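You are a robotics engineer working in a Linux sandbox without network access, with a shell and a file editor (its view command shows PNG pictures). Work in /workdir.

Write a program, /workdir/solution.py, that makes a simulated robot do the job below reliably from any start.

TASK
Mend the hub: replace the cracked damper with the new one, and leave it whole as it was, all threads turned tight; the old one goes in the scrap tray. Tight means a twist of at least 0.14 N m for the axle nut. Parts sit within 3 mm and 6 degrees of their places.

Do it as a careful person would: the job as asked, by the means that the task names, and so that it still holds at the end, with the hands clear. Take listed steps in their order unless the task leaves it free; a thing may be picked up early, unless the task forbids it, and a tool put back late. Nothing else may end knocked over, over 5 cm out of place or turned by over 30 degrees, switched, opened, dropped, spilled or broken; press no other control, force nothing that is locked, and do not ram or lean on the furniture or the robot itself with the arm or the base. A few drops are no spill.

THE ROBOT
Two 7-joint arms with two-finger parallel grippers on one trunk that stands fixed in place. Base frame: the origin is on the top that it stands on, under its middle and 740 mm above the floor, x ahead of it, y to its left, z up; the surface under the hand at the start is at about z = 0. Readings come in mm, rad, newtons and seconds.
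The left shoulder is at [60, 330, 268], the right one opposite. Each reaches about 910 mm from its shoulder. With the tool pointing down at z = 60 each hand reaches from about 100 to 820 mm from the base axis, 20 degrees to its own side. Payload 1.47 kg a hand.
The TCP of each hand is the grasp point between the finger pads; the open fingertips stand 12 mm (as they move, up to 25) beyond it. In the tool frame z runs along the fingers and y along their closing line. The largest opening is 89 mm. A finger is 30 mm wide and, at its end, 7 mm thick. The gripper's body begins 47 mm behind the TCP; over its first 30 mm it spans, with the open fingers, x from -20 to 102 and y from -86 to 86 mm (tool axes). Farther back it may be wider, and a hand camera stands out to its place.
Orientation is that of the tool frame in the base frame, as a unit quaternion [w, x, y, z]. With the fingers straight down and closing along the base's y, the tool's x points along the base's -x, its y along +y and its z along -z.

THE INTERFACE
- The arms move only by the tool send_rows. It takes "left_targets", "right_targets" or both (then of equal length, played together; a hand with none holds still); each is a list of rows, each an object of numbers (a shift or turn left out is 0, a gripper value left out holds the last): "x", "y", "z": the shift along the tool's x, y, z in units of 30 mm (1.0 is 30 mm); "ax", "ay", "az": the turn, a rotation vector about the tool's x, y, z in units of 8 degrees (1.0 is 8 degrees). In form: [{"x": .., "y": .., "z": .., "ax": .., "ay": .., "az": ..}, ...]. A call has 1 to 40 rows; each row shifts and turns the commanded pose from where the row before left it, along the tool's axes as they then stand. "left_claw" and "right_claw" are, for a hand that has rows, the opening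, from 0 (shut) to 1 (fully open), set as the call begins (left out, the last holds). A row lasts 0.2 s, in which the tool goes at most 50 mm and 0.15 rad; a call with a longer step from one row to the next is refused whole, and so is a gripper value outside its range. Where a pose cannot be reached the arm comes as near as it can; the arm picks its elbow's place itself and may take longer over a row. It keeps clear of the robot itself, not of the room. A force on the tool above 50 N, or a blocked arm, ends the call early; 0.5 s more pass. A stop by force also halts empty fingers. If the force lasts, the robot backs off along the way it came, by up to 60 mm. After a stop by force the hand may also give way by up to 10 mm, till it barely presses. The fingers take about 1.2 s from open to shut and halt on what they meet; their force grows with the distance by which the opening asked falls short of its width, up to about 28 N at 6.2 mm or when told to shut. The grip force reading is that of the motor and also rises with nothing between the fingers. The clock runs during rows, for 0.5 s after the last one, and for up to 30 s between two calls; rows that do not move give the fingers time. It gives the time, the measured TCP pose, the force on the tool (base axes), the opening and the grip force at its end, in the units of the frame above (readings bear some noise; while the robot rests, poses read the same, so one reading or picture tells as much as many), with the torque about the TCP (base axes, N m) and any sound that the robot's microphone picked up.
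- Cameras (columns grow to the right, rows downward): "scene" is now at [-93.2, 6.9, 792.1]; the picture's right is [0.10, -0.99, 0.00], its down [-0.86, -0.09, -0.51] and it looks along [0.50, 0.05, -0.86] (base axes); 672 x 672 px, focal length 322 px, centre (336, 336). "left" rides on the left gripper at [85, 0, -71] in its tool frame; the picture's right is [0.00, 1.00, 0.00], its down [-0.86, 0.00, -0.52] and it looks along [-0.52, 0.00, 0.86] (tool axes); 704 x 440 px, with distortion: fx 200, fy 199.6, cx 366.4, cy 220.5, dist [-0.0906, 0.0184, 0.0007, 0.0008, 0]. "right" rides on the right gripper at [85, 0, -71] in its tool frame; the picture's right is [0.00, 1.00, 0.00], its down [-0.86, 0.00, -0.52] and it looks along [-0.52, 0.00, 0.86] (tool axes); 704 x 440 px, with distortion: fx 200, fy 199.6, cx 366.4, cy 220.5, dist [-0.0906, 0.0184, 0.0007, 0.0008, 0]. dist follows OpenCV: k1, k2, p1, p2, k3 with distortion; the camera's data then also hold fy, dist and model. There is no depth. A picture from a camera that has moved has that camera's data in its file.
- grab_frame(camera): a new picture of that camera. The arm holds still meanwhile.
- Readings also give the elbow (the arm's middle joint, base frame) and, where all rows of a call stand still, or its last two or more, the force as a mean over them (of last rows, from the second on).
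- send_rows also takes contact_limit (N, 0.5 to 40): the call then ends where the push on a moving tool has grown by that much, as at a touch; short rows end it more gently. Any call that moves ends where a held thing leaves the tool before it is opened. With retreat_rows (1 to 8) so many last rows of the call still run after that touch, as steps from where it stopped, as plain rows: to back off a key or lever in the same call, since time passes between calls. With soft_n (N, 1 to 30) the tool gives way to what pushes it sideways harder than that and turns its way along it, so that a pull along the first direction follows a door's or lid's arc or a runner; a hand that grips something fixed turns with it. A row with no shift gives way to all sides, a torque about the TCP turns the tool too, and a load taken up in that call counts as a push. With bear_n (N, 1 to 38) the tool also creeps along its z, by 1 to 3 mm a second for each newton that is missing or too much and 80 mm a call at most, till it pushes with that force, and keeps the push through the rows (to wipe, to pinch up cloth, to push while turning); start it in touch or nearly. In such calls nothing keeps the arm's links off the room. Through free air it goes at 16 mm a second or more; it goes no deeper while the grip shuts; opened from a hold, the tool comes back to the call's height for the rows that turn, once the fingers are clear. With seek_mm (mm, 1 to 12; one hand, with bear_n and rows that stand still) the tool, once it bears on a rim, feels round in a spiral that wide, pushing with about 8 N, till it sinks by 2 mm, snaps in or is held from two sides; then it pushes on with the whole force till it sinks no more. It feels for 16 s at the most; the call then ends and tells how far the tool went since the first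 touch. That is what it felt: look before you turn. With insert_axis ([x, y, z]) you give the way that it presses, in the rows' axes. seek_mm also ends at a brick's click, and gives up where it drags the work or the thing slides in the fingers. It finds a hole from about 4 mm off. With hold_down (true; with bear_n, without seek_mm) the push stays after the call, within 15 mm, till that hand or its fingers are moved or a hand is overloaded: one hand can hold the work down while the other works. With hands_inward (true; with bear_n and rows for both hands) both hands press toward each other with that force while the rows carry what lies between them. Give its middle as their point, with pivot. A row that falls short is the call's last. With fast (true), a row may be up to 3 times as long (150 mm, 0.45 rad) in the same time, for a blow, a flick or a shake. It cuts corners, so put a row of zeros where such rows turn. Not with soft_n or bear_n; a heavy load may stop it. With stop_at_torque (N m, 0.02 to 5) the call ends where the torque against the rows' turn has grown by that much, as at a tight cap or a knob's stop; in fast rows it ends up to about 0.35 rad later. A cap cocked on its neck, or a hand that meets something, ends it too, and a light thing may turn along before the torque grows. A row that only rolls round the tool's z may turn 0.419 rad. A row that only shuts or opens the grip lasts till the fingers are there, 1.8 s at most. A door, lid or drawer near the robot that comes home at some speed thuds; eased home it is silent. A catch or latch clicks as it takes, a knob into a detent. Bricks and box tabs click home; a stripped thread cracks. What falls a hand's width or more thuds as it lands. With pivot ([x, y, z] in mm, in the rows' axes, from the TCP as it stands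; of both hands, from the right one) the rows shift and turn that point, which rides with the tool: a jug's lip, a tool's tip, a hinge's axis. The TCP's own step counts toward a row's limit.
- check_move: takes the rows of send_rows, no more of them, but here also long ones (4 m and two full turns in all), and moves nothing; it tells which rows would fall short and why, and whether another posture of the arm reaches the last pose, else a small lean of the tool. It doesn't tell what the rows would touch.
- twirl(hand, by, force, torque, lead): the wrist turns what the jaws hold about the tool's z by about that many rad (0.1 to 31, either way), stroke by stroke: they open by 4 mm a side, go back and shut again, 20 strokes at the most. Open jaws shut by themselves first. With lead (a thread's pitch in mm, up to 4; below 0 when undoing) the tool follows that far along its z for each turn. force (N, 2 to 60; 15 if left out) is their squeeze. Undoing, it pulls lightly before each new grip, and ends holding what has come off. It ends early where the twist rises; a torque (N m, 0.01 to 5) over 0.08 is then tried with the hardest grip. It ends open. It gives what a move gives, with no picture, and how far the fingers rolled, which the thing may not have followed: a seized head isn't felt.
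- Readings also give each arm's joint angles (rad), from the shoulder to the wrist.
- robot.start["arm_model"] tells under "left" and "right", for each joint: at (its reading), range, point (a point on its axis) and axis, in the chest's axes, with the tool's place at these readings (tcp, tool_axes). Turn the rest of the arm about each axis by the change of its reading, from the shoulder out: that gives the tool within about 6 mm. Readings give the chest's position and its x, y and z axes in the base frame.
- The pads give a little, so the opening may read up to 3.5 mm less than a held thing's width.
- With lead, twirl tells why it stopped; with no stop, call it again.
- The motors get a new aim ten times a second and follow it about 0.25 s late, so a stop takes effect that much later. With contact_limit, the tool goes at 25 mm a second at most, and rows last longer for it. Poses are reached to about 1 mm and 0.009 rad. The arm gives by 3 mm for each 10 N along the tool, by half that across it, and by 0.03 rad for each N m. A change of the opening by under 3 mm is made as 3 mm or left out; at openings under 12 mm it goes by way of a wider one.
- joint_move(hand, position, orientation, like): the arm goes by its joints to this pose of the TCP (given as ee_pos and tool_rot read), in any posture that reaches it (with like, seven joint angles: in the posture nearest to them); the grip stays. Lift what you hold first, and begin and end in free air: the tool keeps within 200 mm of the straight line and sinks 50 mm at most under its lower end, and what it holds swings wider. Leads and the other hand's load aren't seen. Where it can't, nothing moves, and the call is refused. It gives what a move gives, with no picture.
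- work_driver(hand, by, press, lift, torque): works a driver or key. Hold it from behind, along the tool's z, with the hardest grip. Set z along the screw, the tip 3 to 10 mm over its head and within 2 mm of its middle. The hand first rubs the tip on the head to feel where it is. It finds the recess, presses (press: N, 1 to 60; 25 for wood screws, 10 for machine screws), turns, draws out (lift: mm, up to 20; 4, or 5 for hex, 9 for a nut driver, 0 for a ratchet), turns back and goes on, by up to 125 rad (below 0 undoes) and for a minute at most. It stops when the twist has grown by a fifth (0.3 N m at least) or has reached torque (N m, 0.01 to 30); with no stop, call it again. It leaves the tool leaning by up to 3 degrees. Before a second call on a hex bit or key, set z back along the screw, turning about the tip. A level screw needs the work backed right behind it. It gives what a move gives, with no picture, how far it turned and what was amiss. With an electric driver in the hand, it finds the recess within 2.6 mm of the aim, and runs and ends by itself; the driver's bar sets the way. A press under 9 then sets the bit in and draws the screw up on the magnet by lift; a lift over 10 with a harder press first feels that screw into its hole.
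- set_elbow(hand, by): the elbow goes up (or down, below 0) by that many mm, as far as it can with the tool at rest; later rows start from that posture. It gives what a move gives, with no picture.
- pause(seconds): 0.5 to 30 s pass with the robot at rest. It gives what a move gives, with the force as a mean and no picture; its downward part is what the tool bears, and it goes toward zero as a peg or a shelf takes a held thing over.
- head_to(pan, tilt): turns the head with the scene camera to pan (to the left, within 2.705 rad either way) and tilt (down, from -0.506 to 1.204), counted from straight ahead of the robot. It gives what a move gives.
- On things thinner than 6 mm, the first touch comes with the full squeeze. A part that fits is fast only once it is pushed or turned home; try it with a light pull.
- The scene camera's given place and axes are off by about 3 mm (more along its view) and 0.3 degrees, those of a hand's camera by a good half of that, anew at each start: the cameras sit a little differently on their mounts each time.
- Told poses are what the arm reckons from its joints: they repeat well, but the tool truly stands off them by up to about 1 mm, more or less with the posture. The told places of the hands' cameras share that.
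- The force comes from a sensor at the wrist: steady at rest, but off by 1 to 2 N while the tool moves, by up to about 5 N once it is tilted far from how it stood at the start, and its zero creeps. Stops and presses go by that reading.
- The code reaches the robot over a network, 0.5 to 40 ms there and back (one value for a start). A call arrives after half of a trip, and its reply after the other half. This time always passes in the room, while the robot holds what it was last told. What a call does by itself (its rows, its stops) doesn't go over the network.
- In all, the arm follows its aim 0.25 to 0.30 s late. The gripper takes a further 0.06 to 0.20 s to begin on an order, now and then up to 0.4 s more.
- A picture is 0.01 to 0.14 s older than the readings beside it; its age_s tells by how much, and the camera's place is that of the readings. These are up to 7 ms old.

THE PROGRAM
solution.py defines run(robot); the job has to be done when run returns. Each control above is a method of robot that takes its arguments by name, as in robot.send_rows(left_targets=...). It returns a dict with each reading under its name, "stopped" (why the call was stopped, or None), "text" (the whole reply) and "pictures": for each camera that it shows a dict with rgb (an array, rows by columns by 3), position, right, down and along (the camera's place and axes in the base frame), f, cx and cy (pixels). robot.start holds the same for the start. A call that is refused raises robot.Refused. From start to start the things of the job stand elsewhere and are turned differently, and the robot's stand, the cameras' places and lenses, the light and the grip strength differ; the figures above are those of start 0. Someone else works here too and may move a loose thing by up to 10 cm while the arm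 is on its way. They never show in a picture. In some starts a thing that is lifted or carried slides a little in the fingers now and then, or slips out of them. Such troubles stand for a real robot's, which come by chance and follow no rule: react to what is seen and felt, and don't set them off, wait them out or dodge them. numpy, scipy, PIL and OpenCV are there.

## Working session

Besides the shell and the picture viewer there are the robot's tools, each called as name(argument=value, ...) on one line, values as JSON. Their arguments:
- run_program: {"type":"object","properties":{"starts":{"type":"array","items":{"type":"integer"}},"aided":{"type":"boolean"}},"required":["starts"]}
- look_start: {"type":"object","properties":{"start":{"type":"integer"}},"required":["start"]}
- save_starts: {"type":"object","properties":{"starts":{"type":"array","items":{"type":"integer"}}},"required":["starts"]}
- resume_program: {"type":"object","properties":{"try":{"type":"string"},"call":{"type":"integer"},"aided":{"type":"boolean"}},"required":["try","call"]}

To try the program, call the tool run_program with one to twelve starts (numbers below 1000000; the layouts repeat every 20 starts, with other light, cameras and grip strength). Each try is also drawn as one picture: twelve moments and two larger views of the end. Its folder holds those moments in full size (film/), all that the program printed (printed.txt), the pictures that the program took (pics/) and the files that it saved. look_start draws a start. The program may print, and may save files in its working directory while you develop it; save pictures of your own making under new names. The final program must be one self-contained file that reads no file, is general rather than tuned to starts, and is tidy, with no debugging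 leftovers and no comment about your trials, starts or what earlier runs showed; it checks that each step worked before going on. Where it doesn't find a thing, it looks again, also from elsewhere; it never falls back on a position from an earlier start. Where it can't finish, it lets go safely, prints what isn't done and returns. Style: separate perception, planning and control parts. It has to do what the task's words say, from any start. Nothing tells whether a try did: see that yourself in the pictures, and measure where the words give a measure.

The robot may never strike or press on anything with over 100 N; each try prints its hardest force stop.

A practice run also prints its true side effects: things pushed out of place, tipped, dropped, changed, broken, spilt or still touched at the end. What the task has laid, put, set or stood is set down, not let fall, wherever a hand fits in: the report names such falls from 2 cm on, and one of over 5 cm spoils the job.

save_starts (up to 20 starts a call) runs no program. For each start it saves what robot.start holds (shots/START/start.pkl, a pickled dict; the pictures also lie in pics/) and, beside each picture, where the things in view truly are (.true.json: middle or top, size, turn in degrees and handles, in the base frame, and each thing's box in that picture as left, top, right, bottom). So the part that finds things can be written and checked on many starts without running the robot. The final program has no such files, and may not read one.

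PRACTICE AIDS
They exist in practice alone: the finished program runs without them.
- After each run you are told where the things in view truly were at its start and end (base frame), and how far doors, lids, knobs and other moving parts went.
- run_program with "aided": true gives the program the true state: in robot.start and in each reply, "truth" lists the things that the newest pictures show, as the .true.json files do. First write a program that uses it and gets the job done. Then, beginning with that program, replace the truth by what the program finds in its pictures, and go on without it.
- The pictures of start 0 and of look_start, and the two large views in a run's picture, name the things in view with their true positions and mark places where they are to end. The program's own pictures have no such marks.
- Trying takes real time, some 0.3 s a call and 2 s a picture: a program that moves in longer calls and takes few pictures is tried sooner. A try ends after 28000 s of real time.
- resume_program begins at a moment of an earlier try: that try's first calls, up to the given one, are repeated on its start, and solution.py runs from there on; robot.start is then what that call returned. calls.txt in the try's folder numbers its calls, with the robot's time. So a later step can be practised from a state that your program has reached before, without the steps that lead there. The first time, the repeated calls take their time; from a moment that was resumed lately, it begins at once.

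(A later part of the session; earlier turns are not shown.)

View /workdir/pics/m1.png

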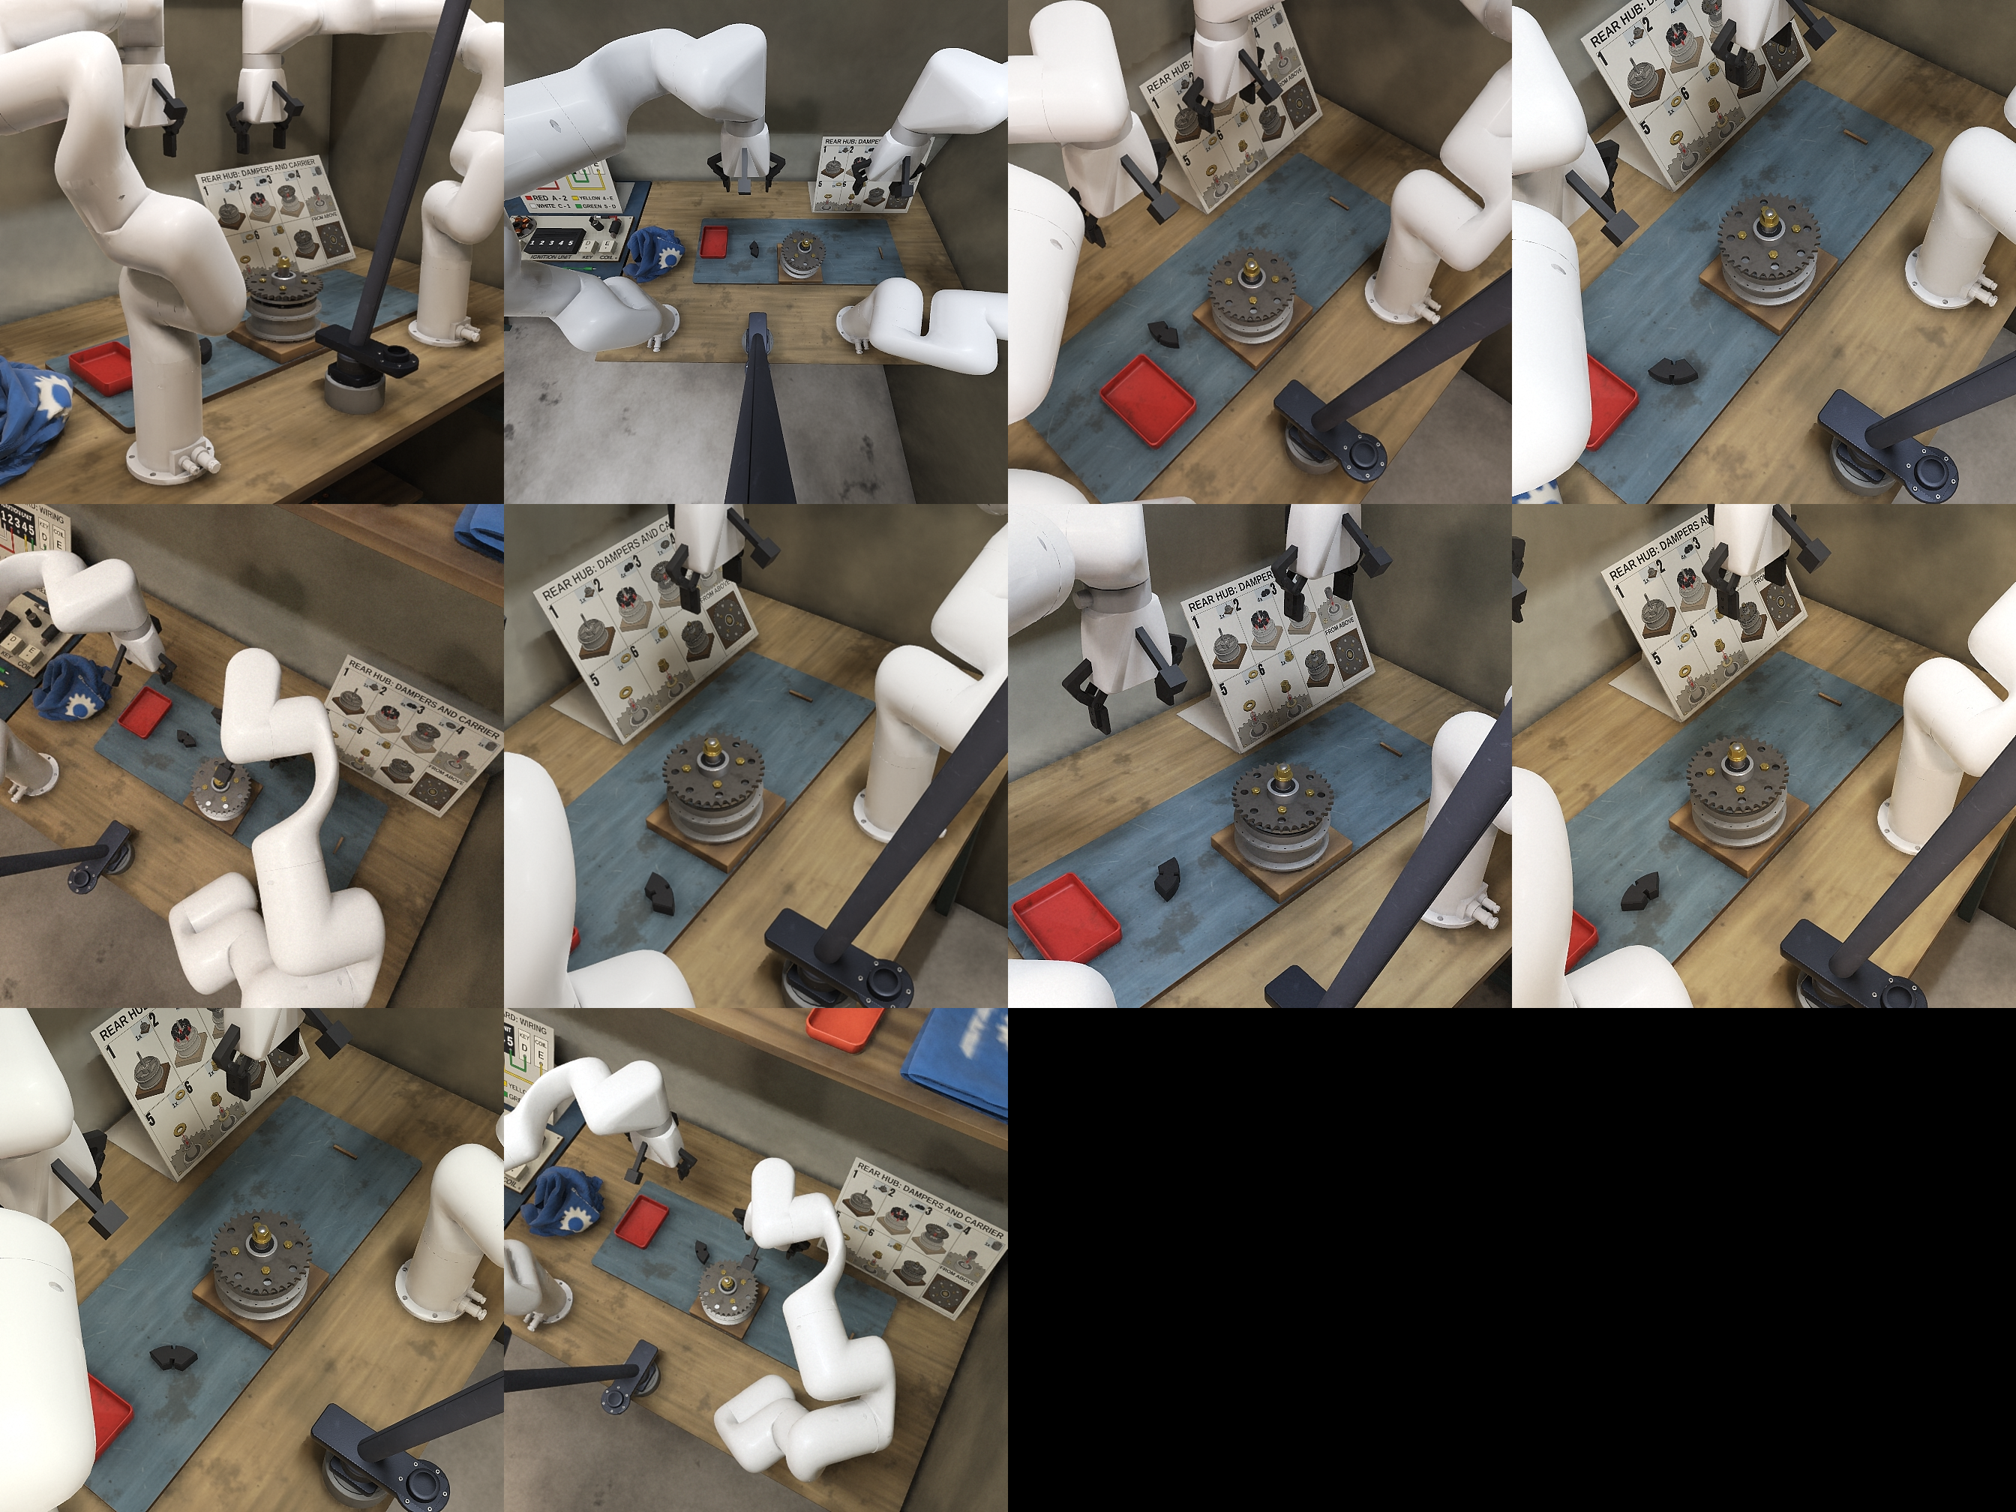

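View /workdir/pics/card5.png

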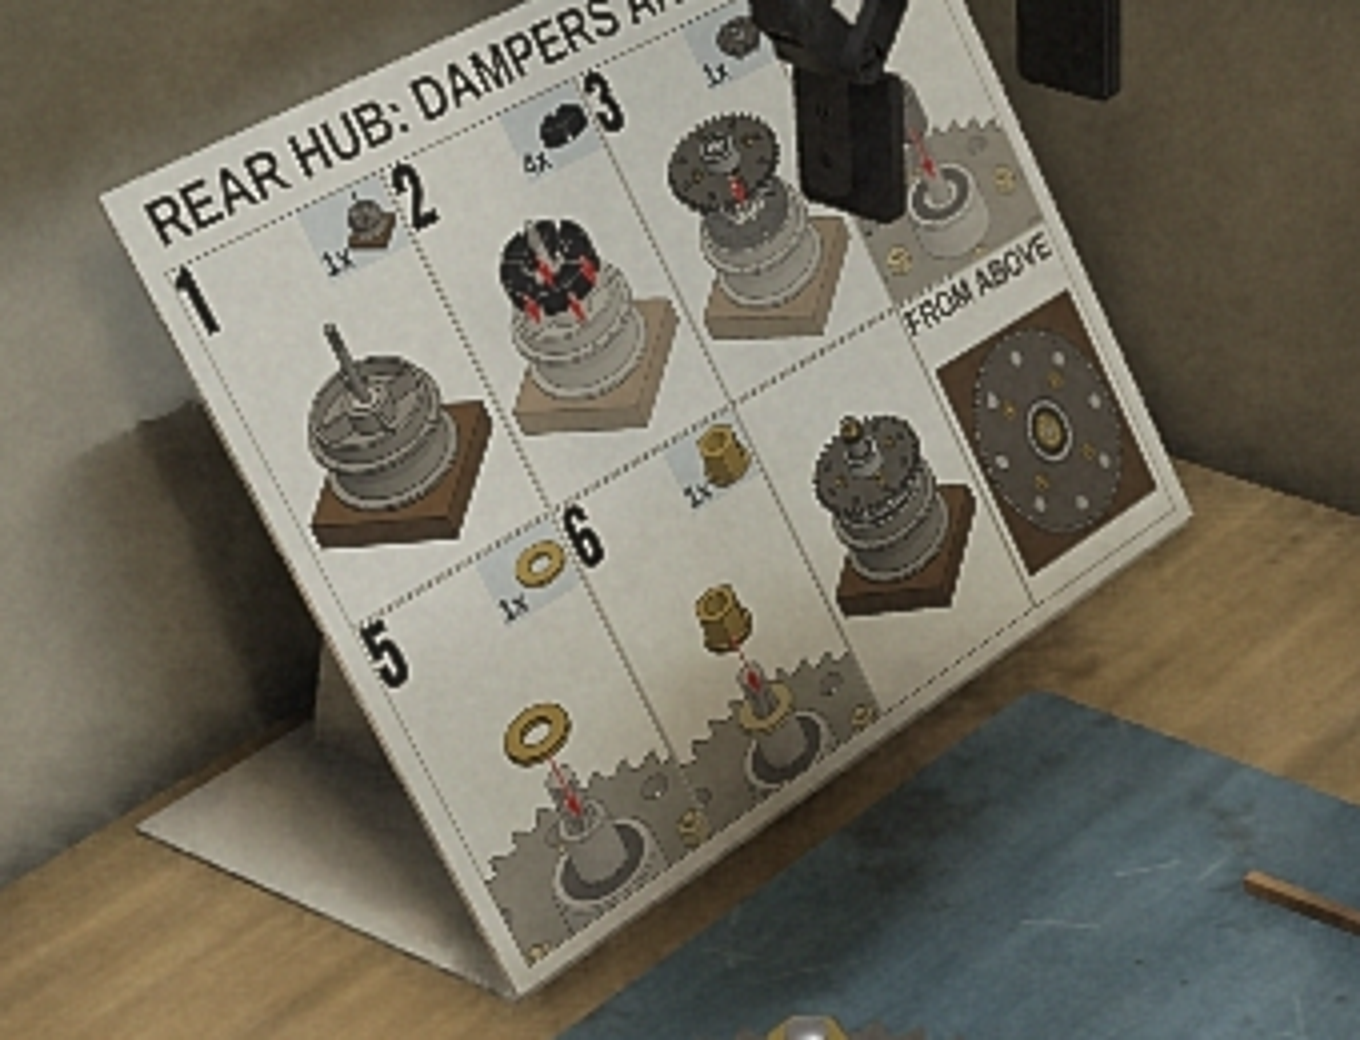

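```bash
mkdir -p /workdir/dev; cd /workdir; cat > dev/base.py <<'E'
import math, pickle
import numpy as np, cv2
from scipy.spatial.transform import Rotation as Rot

def down(yaw=0.0):
    return Rot.from_euler('z', yaw, degrees=True).as_matrix() @ np.diag([-1.0, 1.0, -1.0])
def q2R(q):
    return Rot.from_quat([q[1], q[2], q[3], q[0]]).as_matrix()
def R2q(R):
    x,y,z,w = Rot.from_matrix(R).as_quat(); return [w,x,y,z]

class Arm:
    def __init__(s, robot, side, st):
        s.r, s.side, s.st = robot, side, st
    @property
    def last(s): return s.st['last']
    def get(s,k): return s.last[f'{s.side}_{k}']
    @property
    def pos(s): return np.array(s.get('ee_pos'), float)
    @property
    def R(s): return q2R(s.get('tool_rot'))
    def rows(s, p, R, step=30, rstep=0.14):
        p0, R0 = s.pos, s.R
        d = np.asarray(p,float) - p0
        rv = Rot.from_matrix(R0.T @ R).as_rotvec()
        n = max(1, math.ceil(np.linalg.norm(d)/step), math.ceil(np.linalg.norm(rv)/rstep))
        out=[]; Rc=R0
        for i in range(n):
            t = Rc.T @ d / n / 30; a = np.degrees(rv)/n/8
            out.append(dict(x=float(t[0]),y=float(t[1]),z=float(t[2]),ax=float(a[0]),ay=float(a[1]),az=float(a[2])))
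            Rc = Rc @ Rot.from_rotvec(rv/n).as_matrix()
        return out
    def send(s, rows, claw=None, **kw):
        a={f'{s.side}_targets':rows}
        if claw is not None: a[f'{s.side}_claw']=claw
        s.st['last']=s.r.send_rows(**a, **kw)
        return s.last
    def move(s, p, R=None, claw=None, step=30, **kw):
        if R is None: R=s.R
        rows=s.rows(p,R,step)
        for i in range(0,len(rows),40):
            s.send(rows[i:i+40], claw, **kw)
        s.log(f'move {np.round(p,1)}')
        return s.last
    def claw(s, c, n=1):
        s.send([{}]*n, c); s.log(f'claw {c}')
    def log(s, tag):
        R=s.R
        print(f"[{s.last['clock']:.1f}] {s.side} {tag}: pos {s.pos} yaw {np.degrees(np.arctan2(-R[1,0],-R[0,0])):.1f} tilt {np.degrees(np.arccos(min(1,-R[2,2]))):.2f} F {s.get('contact_force')} T {s.get('torque')} w {s.get('gripper_width')} g {s.get('grasp_force')} j {s.get('joint angles')} stop {s.last['stopped']}")
    def snap(s, name, cam=None):
        cam=cam or s.side
        r=s.r.grab_frame(camera=cam)
        pickle.dump(r, open(f'{name}.pkl','wb'))
        cv2.imwrite(f'{name}.png', r['pictures'][cam]['rgb'][:,:,::-1])
        return r
def truth(r,name):
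    return [t for t in r['truth'] if t['name']==name and 'centre' in t]
E
cat > dev/e1.py <<'E'
def run(robot):
    st={'last':robot.start}
    L=Arm(robot,'left',st); A=Arm(robot,'right',st)
    print(type(robot.start['truth']), robot.start['truth'])
    hub=np.array(truth(robot.start,'axle nut')[0]['centre'])
    r=L.move([330,330,400],down(0))
    print(r.keys()); print(r['text']); print(r['pictures'].keys())
    r=A.move([hub[0]+40,hub[1],300],down(0))
    r=A.snap('a0'); print(r.keys(), r['text'])
    A.move([hub[0],hub[1],230],down(0)); A.snap('a1')
    A.move([hub[0],hub[1],205],down(0)); A.snap('a2')
    A.move([hub[0],hub[1],215],down(90)); A.snap('a3')
    A.move([hub[0],hub[1],215],down(0))
    A.move([hub[0],hub[1],215],down(-90)); A.snap('a4')
    A.move([hub[0],hub[1],260],down(0))
    # finger pictures
    A.move([hub[0]+100,hub[1]-250,260],down(0))
    A.move([hub[0]+40,hub[1]-300,100],down(0)); A.snap('b0')
    for c in (1.0,0.8,0.6,0.45,0.3,0.2,0.0):
        A.move([hub[0]+100,hub[1]-220,60],down(0))
        A.claw(c); A.snap(f'c{int(c*100)}')
        A.move([hub[0]+100,hub[1]-220,15],down(0),step=3,contact_limit=3)
        print(A.last['text'])
        st['last']=robot.pause(seconds=0.5); A.log('pause')
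    A.move([hub[0]+100,hub[1]-220,100],down(0))
    d=np.array(truth(robot.start,'damper')[0]['centre'])
    L.move([d[0],d[1],200],down(0))
    L.move([d[0],d[1],70],down(0)); L.snap('d0')
    L.move([d[0]+85,d[1],70],down(0)); L.snap('d1')
    L.move([d[0],d[1],70],down(90)); L.snap('d2')
E
cat dev/base.py dev/e1.py > solution.py
```

```text
(no output)
```

run_program(starts=[0], aided=true)

```text
start 0: the program ran to its end; ended at 73 s after 59 calls; force stops 0; side effects: none; picture: runs/002_start0/film.png
truly, at the start (base frame, mm): damper middle [343.0, 78.0, 24.0], turned -132.0 degrees; sprocket carrier middle [284.0, -105.0, 119.0], turned -90.0 degrees; axle collar middle [284.0, -105.0, 156.0], turned -90.0 degrees; axle washer middle [284.0, -105.0, 166.0], turned -90.0 degrees; axle nut middle [284.0, -105.0, 174.0], turned -90.0 degrees; scrap tray top [372.0, 225.0, 16.0], turned -90.0 degrees; scrap tray middle [372.0, 225.0, 26.0], turned -90.0 degrees; wheel hub middle [284.0, -105.0, 98.0], turned -90.0 degrees; hub board middle [352.0, -105.0, 10.0], turned -90.0 degrees; blue work t-shirt middle [318.0, 443.0, 43.0], its own corners (two of the hem, then the upper outer ends) [[434.0, 409.0, 2.0], [364.0, 551.0, 2.0], [314.0, 521.0, 9.0], [343.0, 401.0, 1.0]], the middle of its top edge [251.0, 547.0, 5.0], 12% lying open
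truly, at the end (base frame, mm): damper middle [343.0, 78.0, 24.0], turned -132.0 degrees; sprocket carrier middle [284.0, -105.0, 119.0], turned -90.0 degrees; axle nut middle [284.0, -105.0, 174.0], turned -90.0 degrees; scrap tray top [372.0, 225.0, 16.0], turned -90.0 degrees; scrap tray middle [372.0, 225.0, 26.0], turned -90.0 degrees; wheel hub middle [284.0, -105.0, 98.0], turned -90.0 degrees; hub board middle [352.0, -105.0, 10.0], turned -90.0 degrees; hub leaflet middle [642.0, -336.0, 133.0], turned -91.0 degrees; blue work t-shirt middle [318.0, 443.0, 43.0], its own corners (two of the hem, then the upper outer ends) [[434.0, 409.0, 2.0], [364.0, 551.0, 2.0], [314.0, 521.0, 9.0], [343.0, 401.0, 1.0]], the middle of its top edge [251.0, 547.0, 5.0], 12% lying open
e [ 384. -325.   15.]: pos [ 383.5 -325.3   36.2] yaw 0.2 tilt 0.00 F [0.0, -0.3, 0.6] T [0.05, 0.0, 0.01] w 0.0 g 21.7 j [1.471, -1.567, -1.518, 2.639, -1.524, 1.593, -2.175] stop stopped in row 10 (right hand): the force on the tool changed by as much as was asked; the commanded pose now lies on the row's line, as far along as the tool got
clock: 62.1
left_ee_pos: [330.2, 330.0, 400.3]
left_tool_rot: [0.001, 0.0, 1.0, -0.001]
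left_contact_force: [-0.1, 0.0, -0.3]
left_torque: [-0.01, 0.0, -0.01]
left_gripper_width: 88.7
left_grasp_force: 0.1
left_joint angles: [0.93, -0.827, -0.496, 2.094, -0.367, 1.792, -2.648]
left_elbow: [-30.0, 492.9, 499.9]
right_ee_pos: [383.5, -325.3, 36.2]
right_tool_rot: [0.0, -0.002, 1.0, 0.0]
right_contact_force: [0.0, -0.3, 0.6]
right_torque: [0.05, 0.0, 0.01]
right_gripper_width: 0.0
right_grasp_force: 21.7
right_joint angles: [1.471, -1.567, -1.518, 2.639, -1.524, 1.593, -2.175]
right_elbow: [82.8, -626.9, 271.9]
right joints allow a turn about the tool's z of: [5.236, -0.873]
chest position: [0.1, 0.1, 268.2]
chest axes: [[1.0, 0.0, 0.0], [0.0, 1.0, 0.0], [0.0, 0.0, 1.0]]
head pan, tilt: [0.105, 1.038]
stopped in row 10 (right hand): the force on the tool changed by as much as was asked; the commanded pose now lies on the row's line, as far along as the tool got
[63.2] right pause: pos [ 383.5 -325.3   36.2] yaw 0.2 tilt 0.11 F [0.2, -0.2, 0.4] T [0.03, 0.01, 0.01] w 0.0 g 22.0 j [1.471, -1.567, -1.518, 2.641, -1.524, 1.593, -2.175] stop None
[64.4] right move [ 384. -325.  100.]: pos [ 384.2 -324.3  100.8] yaw 0.2 tilt 0.36 F [0.2, -0.3, 0.1] T [0.04, 0.02, 0.01] w 0.0 g 22.7 j [1.501, -1.531, -1.304, 2.597, -1.318, 1.677, -2.169] stop None
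[67.2] left move [343.  78. 200.]: pos [342.9  77.7 199.9] yaw -0.0 tilt 0.00 F [-0.1, 0.1, 0.0] T [-0.04, 0.0, -0.01] w 88.7 g 0.1 j [1.148, -0.295, -0.396, 2.405, -0.133, 1.014, -2.304] stop None
[68.9] left move [343.  78.  70.]: pos [342.8  79.1  70.1] yaw 0.1 tilt 0.11 F [-0.2, 0.1, 0.1] T [-0.01, -0.02, -0.01] w 88.7 g 0.1 j [1.15, -0.009, -0.424, 2.573, -0.005, 0.576, -2.412] stop None
[70.1] left move [428.  78.  70.]: pos [428.2  77.1  69.7] yaw -0.0 tilt 0.16 F [-0.2, 0.2, -0.2] T [-0.03, -0.03, -0.01] w 88.7 g 0.0 j [1.035, 0.204, -0.433, 2.321, 0.147, 0.641, -2.648] stop None
[73.2] left move [343.  78.  70.]: pos [342.6  78.3  69.8] yaw 89.8 tilt 0.00 F [-0.2, -0.2, -0.2] T [0.03, -0.02, -0.01] w 88.7 g 0.2 j [1.258, -0.007, -0.531, 2.569, -0.009, 0.578, -0.838] stop None
```

```bash
cd /workdir/runs/002_start0; ls . pics film; grep -v -E '^(left_|right_|chest|head|clock)' printed.txt | cut -c1-330 | tail -n +2; cat calls.txt | head -20
```

```text
.:
a0.pkl
a0.png
a1.pkl
a1.png
a2.pkl
a2.png
a3.pkl
a3.png
a4.pkl
a4.png
b0.pkl
b0.png
c0.pkl
c0.png
c100.pkl
c100.png
c20.pkl
c20.png
c30.pkl
c30.png
c45.pkl
c45.png
c60.pkl
c60.png
c80.pkl
c80.png
calls.txt
d0.pkl
d0.png
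d1.pkl
d1.png
d2.pkl
d2.png
film
film.png
pics
printed.txt
solution.py

film:
00_0s.png
01_6s.png
02_18s.png
03_24s.png
04_29s.png
05_34s.png
06_46s.png
07_51s.png
08_57s.png
09_62s.png
10_73s.png
11_73s.png

pics:
000_left.json
000_left.png
000_right.json
000_right.png
000_scene.json
000_scene.png
003_right.json
003_right.png
005_right.json
005_right.png
008_right.json
008_right.png
010_right.json
010_right.png
014_right.json
014_right.png
019_right.json
019_right.png
023_right.json
023_right.png
029_right.json
029_right.png
035_right.json
035_right.png
041_right.json
041_right.png
047_right.json
047_right.png
053_right.json
053_right.png
059_right.json
059_right.png
067_left.json
067_left.png
069_left.json
069_left.png
072_left.json
072_left.png
[2.1] left move [330 330 400]: pos [329.9 330.5 400.5] yaw 0.0 tilt 0.41 F [-0.2, 0.1, -0.4] T [-0.02, -0.02, 0.0] w 88.7 g 0.0 j [0.929, -0.831, -0.497, 2.094, -0.367, 1.792, -2.649] stop None
dict_keys(['stopped', 'text', 'clock', 'left_ee_pos', 'left_tool_rot', 'left_contact_force', 'left_torque', 'left_gripper_width', 'left_grasp_force', 'left_joint angles', 'left_elbow', 'right_ee_pos', 'right_tool_rot', 'right_contact_force', 'right_torque', 'right_gripper_width', 'right_grasp_force', 'right_joint angles', 'right
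left joints allow a turn about the tool's z of: [1.571, -6.283]
dict_keys([])
[3.6] right move [ 324. -105.  300.]: pos [ 324.3 -104.7  299. ] yaw 0.1 tilt 0.11 F [0.1, -0.1, -0.1] T [0.01, 0.01, 0.01] w 88.7 g 0.1 j [1.218, -0.496, -0.41, 2.26, -0.197, 1.346, -2.246] stop None
dict_keys(['stopped', 'text', 'taken', 'truth', 'pictures']) taken
[4.9] right move [ 284. -105.  230.]: pos [ 284.2 -105.   231.1] yaw -0.0 tilt 0.00 F [-0.1, -0.3, 0.0] T [0.06, -0.02, 0.0] w 88.7 g 0.0 j [1.206, -0.569, -0.361, 2.517, -0.209, 1.171, -2.162] stop None
[5.8] right move [ 284. -105.  205.]: pos [ 283.9 -105.3  205.2] yaw -0.0 tilt 0.00 F [0.0, 0.2, 0.2] T [-0.02, -0.01, 0.0] w 88.7 g 0.1 j [1.225, -0.55, -0.398, 2.576, -0.23, 1.091, -2.154] stop None
[9.0] right move [ 284. -105.  215.]: pos [ 283.6 -104.9  213.9] yaw 90.1 tilt 0.26 F [0.0, 0.0, 0.0] T [0.0, 0.0, 0.0] w 88.7 g 0.1 j [2.203, -1.264, -0.993, 2.466, -0.925, 1.656, -3.063] stop None
[12.0] right move [ 284. -105.  215.]: pos [ 283.8 -105.4  215.3] yaw -0.5 tilt 0.36 F [0.0, 0.0, -0.1] T [-0.01, 0.0, 0.01] w 88.7 g 0.0 j [1.939, -0.941, -0.915, 2.506, -0.714, 1.389, -1.695] stop None
[15.0] right move [ 284. -105.  215.]: pos [ 284.3 -105.2  215.7] yaw -89.8 tilt 0.26 F [0.0, 0.1, 0.0] T [-0.02, -0.01, 0.01] w 88.7 g 0.1 j [1.614, -0.7, -0.714, 2.534, -0.463, 1.21, -0.37] stop None
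[18.1] right move [ 284. -105.  260.]: pos [ 283.9 -105.4  260.1] yaw 0.0 tilt 0.41 F [0.0, 0.1, 0.0] T [0.0, 0.01, 0.01] w 88.7 g 0.0 j [1.976, -0.965, -0.848, 2.398, -0.661, 1.518, -1.7] stop None
[20.5] right move [ 384. -355.  260.]: pos [ 384.8 -355.2  260.9] yaw 0.1 tilt 0.23 F [0.0, 0.0, -0.1] T [-0.01, 0.0, 0.01] w 88.7 g 0.1 j [1.52, -1.368, -0.902, 2.321, -0.942, 1.881, -2.271] stop None
[22.2] right move [ 324. -405.  100.]: pos [ 323.8 -404.8  100.2] yaw 0.1 tilt 0.26 F [0.1, 0.1, 0.1] T [-0.02, 0.02, 0.0] w 88.7 g 0.2 j [1.089, -1.698, -1.248, 2.758, -1.321, 1.806, -2.429] stop None
[23.7] right move [ 384. -325.   60.]: pos [ 384.  -325.7   59.4] yaw -0.0 tilt 0.36 F [0.2, 0.2, 0.0] T [-0.01, 0.03, 0.0] w 88.7 g 0.0 j [1.491, -1.621, -1.431, 2.627, -1.475, 1.689, -2.162] stop None
[24.5] right claw 1.0: pos [ 383.8 -325.8   60.3] yaw -0.0 tilt 0.23 F [0.1, 0.0, 0.2] T [0.0, 0.0, 0.0] w 88.7 g 0.0 j [1.489, -1.623, -1.428, 2.63, -1.475, 1.688, -2.162] stop None
[28.1] right move [ 384. -325.   15.]: pos [ 383.9 -323.9   24.3] yaw -0.0 tilt 0.23 F [-0.1, -0.4, 0.8] T [0.03, 0.03, 0.02] w 88.7 g 0.1 j [1.48, -1.634, -1.553, 2.639, -1.587, 1.637, -2.166] stop stopped in row 15 (right hand): the force on the tool changed by as much as was asked; the commanded pose now lies on the row's lin
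right joints allow a turn about the tool's z of: [5.236, -0.873]
stopped in row 15 (right hand): the force on the tool changed by as much as was asked; the commanded pose now lies on the row's line, as far along as the tool got
[29.1] right pause: pos [ 383.9 -323.9   24.3] yaw -0.0 tilt 0.23 F [-0.2, -0.5, 0.7] T [0.03, 0.01, 0.02] w 88.7 g 0.1 j [1.48, -1.634, -1.553, 2.639, -1.587, 1.637, -2.166] stop None
[30.1] right move [ 384. -325.   60.]: pos [ 383.7 -325.4   60. ] yaw -0.0 tilt 0.26 F [0.1, 0.0, -0.4] T [-0.01, 0.01, -0.01] w 88.7 g 0.1 j [1.482, -1.623, -1.431, 2.632, -1.473, 1.679, -2.169] stop None
[31.3] right claw 0.8: pos [ 383.7 -325.4   59.9] yaw -0.0 tilt 0.26 F [0.1, -0.1, -0.1] T [0.01, 0.02, 0.0] w 70.9 g 0.0 j [1.482, -1.623, -1.431, 2.63, -1.473, 1.679, -2.169] stop None
[34.2] right move [ 384. -325.   15.]: pos [ 384.3 -326.2   30.4] yaw -0.0 tilt 0.11 F [0.1, -1.2, 0.8] T [-0.01, 0.04, 0.02] w 71.2 g 0.7 j [1.471, -1.63, -1.532, 2.637, -1.566, 1.639, -2.175] stop stopped in row 12 (right hand): the force on the tool changed by as much as was asked; the commanded pose now lies on the row's lin
right joints allow a turn about the tool's z of: [5.236, -0.873]
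stopped in row 12 (right hand): the force on the tool changed by as much as was asked; the commanded pose now lies on the row's line, as far along as the tool got
[35.3] right pause: pos [ 384.3 -326.    30.5] yaw -0.0 tilt 0.11 F [-0.1, -0.7, 0.8] T [-0.05, 0.01, 0.01] w 71.2 g 1.1 j [1.473, -1.63, -1.532, 2.637, -1.566, 1.641, -2.175] stop None
[36.1] right move [ 384. -325.   60.]: pos [ 383.4 -324.7   59.9] yaw -0.1 tilt 0.32 F [0.1, -0.2, 0.0] T [0.04, 0.02, 0.0] w 70.9 g 0.0 j [1.489, -1.6, -1.431, 2.628, -1.464, 1.669, -2.161] stop None
[37.2] right claw 0.6: pos [ 383.3 -324.7   59.6] yaw -0.1 tilt 0.26 F [0.0, -0.1, -0.2] T [0.02, 0.01, 0.0] w 52.8 g 0.1 j [1.489, -1.602, -1.433, 2.628, -1.463, 1.669, -2.162] stop None
[40.0] right move [ 384. -325.   15.]: pos [ 384.6 -324.2   34.5] yaw -0.0 tilt 0.26 F [-0.6, -0.4, 1.0] T [0.04, -0.02, 0.01] w 52.8 g 0.0 j [1.485, -1.613, -1.518, 2.632, -1.545, 1.635, -2.166] stop stopped in row 11 (right hand): the force on the tool changed by as much as was asked; the commanded pose now lies on the row's l
right joints allow a turn about the tool's z of: [5.236, -0.873]
stopped in row 11 (right hand): the force on the tool changed by as much as was asked; the commanded pose now lies on the row's line, as far along as the tool got
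[41.0] right pause: pos [ 384.8 -324.3   34.5] yaw -0.1 tilt 0.16 F [0.3, -0.2, 0.7] T [0.05, -0.06, -0.01] w 52.8 g 0.1 j [1.484, -1.599, -1.522, 2.634, -1.539, 1.621, -2.166] stop None
[41.8] right move [ 384. -325.   60.]: pos [ 383.7 -325.5   59.7] yaw -0.1 tilt 0.34 F [0.1, -0.2, -0.1] T [0.02, 0.01, 0.01] w 52.8 g 0.0 j [1.477, -1.58, -1.436, 2.635, -1.461, 1.642, -2.168] stop None
[43.0] right claw 0.45: pos [ 383.8 -325.4   59.6] yaw -0.1 tilt 0.34 F [0.1, 0.1, -0.2] T [-0.01, 0.01, 0.01] w 40.1 g 0.0 j [1.477, -1.58, -1.436, 2.634, -1.461, 1.642, -2.168] stop None
[45.6] right move [ 384. -325.   15.]: pos [ 384.1 -325.1   36. ] yaw 0.1 tilt 0.00 F [-0.3, -0.3, 0.4] T [0.04, 0.02, 0.01] w 40.1 g 0.0 j [1.475, -1.592, -1.517, 2.637, -1.534, 1.616, -2.173] stop stopped in row 10 (right hand): the force on the tool changed by as much as was asked; the commanded pose now lies on the row's lin
right joints allow a turn about the tool's z of: [5.236, -0.873]
stopped in row 10 (right hand): the force on the tool changed by as much as was asked; the commanded pose now lies on the row's line, as far along as the tool got
[46.6] right pause: pos [ 384.1 -325.1   36. ] yaw 0.1 tilt 0.00 F [-0.3, -0.4, 0.3] T [0.04, 0.01, 0.02] w 40.1 g 0.0 j [1.475, -1.592, -1.517, 2.639, -1.534, 1.614, -2.173] stop None
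[47.4] right move [ 384. -325.   60.]: pos [ 383.2 -325.1   59.9] yaw 0.1 tilt 0.11 F [0.1, -0.3, -0.2] T [0.04, 0.01, 0.0] w 40.1 g 0.1 j [1.478, -1.571, -1.435, 2.634, -1.456, 1.637, -2.169] stop None
[48.6] right claw 0.3: pos [ 383.3 -325.1   59.9] yaw 0.1 tilt 0.11 F [0.0, -0.4, -0.3] T [0.06, 0.0, 0.0] w 26.8 g 0.0 j [1.478, -1.571, -1.436, 2.634, -1.456, 1.637, -2.169] stop None
[51.1] right move [ 384. -325.   15.]: pos [ 383.9 -325.1   37. ] yaw 0.1 tilt 0.11 F [-0.2, -0.4, 0.7] T [0.06, 0.0, 0.01] w 26.8 g 0.1 j [1.475, -1.583, -1.513, 2.639, -1.527, 1.609, -2.171] stop stopped in row 10 (right hand): the force on the tool changed by as much as was asked; the commanded pose now lies on the row's line
right joints allow a turn about the tool's z of: [5.236, -0.873]
stopped in row 10 (right hand): the force on the tool changed by as much as was asked; the commanded pose now lies on the row's line, as far along as the tool got
[52.1] right pause: pos [ 383.9 -325.    37. ] yaw 0.1 tilt 0.11 F [-0.3, -0.5, 0.6] T [0.03, -0.02, 0.01] w 26.8 g 0.0 j [1.475, -1.583, -1.513, 2.639, -1.529, 1.609, -2.171] stop None
[52.9] right move [ 384. -325.   60.]: pos [ 383.9 -325.1   60.1] yaw 0.1 tilt 0.36 F [0.2, -0.1, -0.1] T [0.03, 0.03, 0.0] w 26.8 g 0.1 j [1.485, -1.562, -1.436, 2.625, -1.443, 1.634, -2.171] stop None
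[53.9] right claw 0.2: pos [ 383.9 -325.    60.1] yaw 0.2 tilt 0.36 F [0.0, -0.3, -0.1] T [0.04, 0.0, 0.0] w 18.1 g 0.1 j [1.485, -1.562, -1.436, 2.625, -1.443, 1.635, -2.171] stop None
[56.6] right move [ 384. -325.   15.]: pos [ 384.2 -325.2   37.3] yaw -0.5 tilt 0.00 F [0.0, -0.2, 0.6] T [0.04, -0.01, 0.01] w 18.1 g 0.2 j [1.475, -1.574, -1.515, 2.637, -1.524, 1.6, -2.164] stop stopped in row 10 (right hand): the force on the tool changed by as much as was asked; the commanded pose now lies on the row's line
right joints allow a turn about the tool's z of: [5.236, -0.873]
stopped in row 10 (right hand): the force on the tool changed by as much as was asked; the commanded pose now lies on the row's line, as far along as the tool got
[57.6] right pause: pos [ 384.2 -325.2   37.3] yaw -0.5 tilt 0.00 F [0.0, -0.1, 0.3] T [0.03, -0.03, 0.01] w 18.1 g 0.0 j [1.475, -1.574, -1.515, 2.637, -1.524, 1.6, -2.164] stop None
[58.4] right move [ 384. -325.   60.]: pos [ 383.5 -324.9   59.5] yaw 0.2 tilt 0.11 F [0.1, -0.1, 0.0] T [0.02, 0.01, 0.0] w 18.1 g 0.1 j [1.477, -1.557, -1.438, 2.634, -1.45, 1.621, -2.173] stop None
[59.6] right claw 0.0: pos [ 383.5 -324.8   59.4] yaw 0.2 tilt 0.11 F [0.0, -0.1, 0.0] T [0.03, 0.0, 0.0] w 0.0 g 22.8 j [1.477, -1.557, -1.44, 2.632, -1.45, 1.621, -2.173] stop None
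[62.1] right move [ 384. -325.   15.]: pos [ 383.5 -325.3   36.2] yaw 0.2 tilt 0.00 F [0.0, -0.3, 0.6] T [0.05, 0.0, 0.01] w 0.0 g 21.7 j [1.471, -1.567, -1.518, 2.639, -1.524, 1.593, -2.175] stop stopped in row 10 (right hand): the force on the tool changed by as much as was asked; the commanded pose now lies on the row's line,
right joints allow a turn about the tool's z of: [5.236, -0.873]
stopped in row 10 (right hand): the force on the tool changed by as much as was asked; the commanded pose now lies on the row's line, as far along as the tool got
[63.2] right pause: pos [ 383.5 -325.3   36.2] yaw 0.2 tilt 0.11 F [0.2, -0.2, 0.4] T [0.03, 0.01, 0.01] w 0.0 g 22.0 j [1.471, -1.567, -1.518, 2.641, -1.524, 1.593, -2.175] stop None
[64.4] right move [ 384. -325.  100.]: pos [ 384.2 -324.3  100.8] yaw 0.2 tilt 0.36 F [0.2, -0.3, 0.1] T [0.04, 0.02, 0.01] w 0.0 g 22.7 j [1.501, -1.531, -1.304, 2.597, -1.318, 1.677, -2.169] stop None
[67.2] left move [343.  78. 200.]: pos [342.9  77.7 199.9] yaw -0.0 tilt 0.00 F [-0.1, 0.1, 0.0] T [-0.04, 0.0, -0.01] w 88.7 g 0.1 j [1.148, -0.295, -0.396, 2.405, -0.133, 1.014, -2.304] stop None
[68.9] left move [343.  78.  70.]: pos [342.8  79.1  70.1] yaw 0.1 tilt 0.11 F [-0.2, 0.1, 0.1] T [-0.01, -0.02, -0.01] w 88.7 g 0.1 j [1.15, -0.009, -0.424, 2.573, -0.005, 0.576, -2.412] stop None
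[70.1] left move [428.  78.  70.]: pos [428.2  77.1  69.7] yaw -0.0 tilt 0.16 F [-0.2, 0.2, -0.2] T [-0.03, -0.03, -0.01] w 88.7 g 0.0 j [1.035, 0.204, -0.433, 2.321, 0.147, 0.641, -2.648] stop None
[73.2] left move [343.  78.  70.]: pos [342.6  78.3  69.8] yaw 89.8 tilt 0.00 F [-0.2, -0.2, -0.2] T [0.03, -0.02, -0.01] w 88.7 g 0.2 j [1.258, -0.007, -0.531, 2.569, -0.009, 0.578, -0.838] stop None
1 2.1 s send_rows
2 3.6 s send_rows
3 3.7 s grab_frame
4 4.9 s send_rows
5 4.9 s grab_frame
6 5.8 s send_rows
7 5.8 s grab_frame
8 9.0 s send_rows
9 9.0 s grab_frame
10 12.0 s send_rows
11 15.0 s send_rows
12 15.0 s grab_frame
13 18.1 s send_rows
14 20.5 s send_rows
15 22.2 s send_rows
16 22.3 s grab_frame
17 23.7 s send_rows
18 24.5 s send_rows
19 24.5 s grab_frame
20 28.1 s send_rows
```

```bash
cd /workdir; cat > dev/mont.py <<'E'
import sys
from PIL import Image, ImageDraw
# usage: mont.py out cols scale crop(l,t,r,b or -) files...
out,cols,sc,crop=sys.argv[1],int(sys.argv[2]),float(sys.argv[3]),sys.argv[4]
ims=[]
for f in sys.argv[5:]:
    im=Image.open(f).convert('RGB')
    if crop!='-': im=im.crop(tuple(map(int,crop.split(','))))
    im=im.resize((int(im.width*sc),int(im.height*sc)),Image.BICUBIC)
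    ImageDraw.Draw(im).text((3,3),'/'.join(f.split('/')[-3:]).replace('/pics','').replace('runs/',''),fill=(255,255,0))
    ims.append(im)
w=max(i.width for i in ims);h=max(i.height for i in ims)
W=Image.new('RGB',(w*cols,h*((len(ims)+cols-1)//cols)))
for i,im in enumerate(ims): W.paste(im,((i%cols)*w,(i//cols)*h))
W.save(out)
E
R=runs/002_start0; python3 dev/mont.py pics/m.png 2 2 150,0,590,330 $R/a0.png $R/a1.png $R/a2.png $R/a3.png;  python3 dev/mont.py pics/m2.png 2 2 150,0,590,330 $R/b0.png $R/d0.png $R/d1.png $R/d2.png
```

```text
(no output)
```

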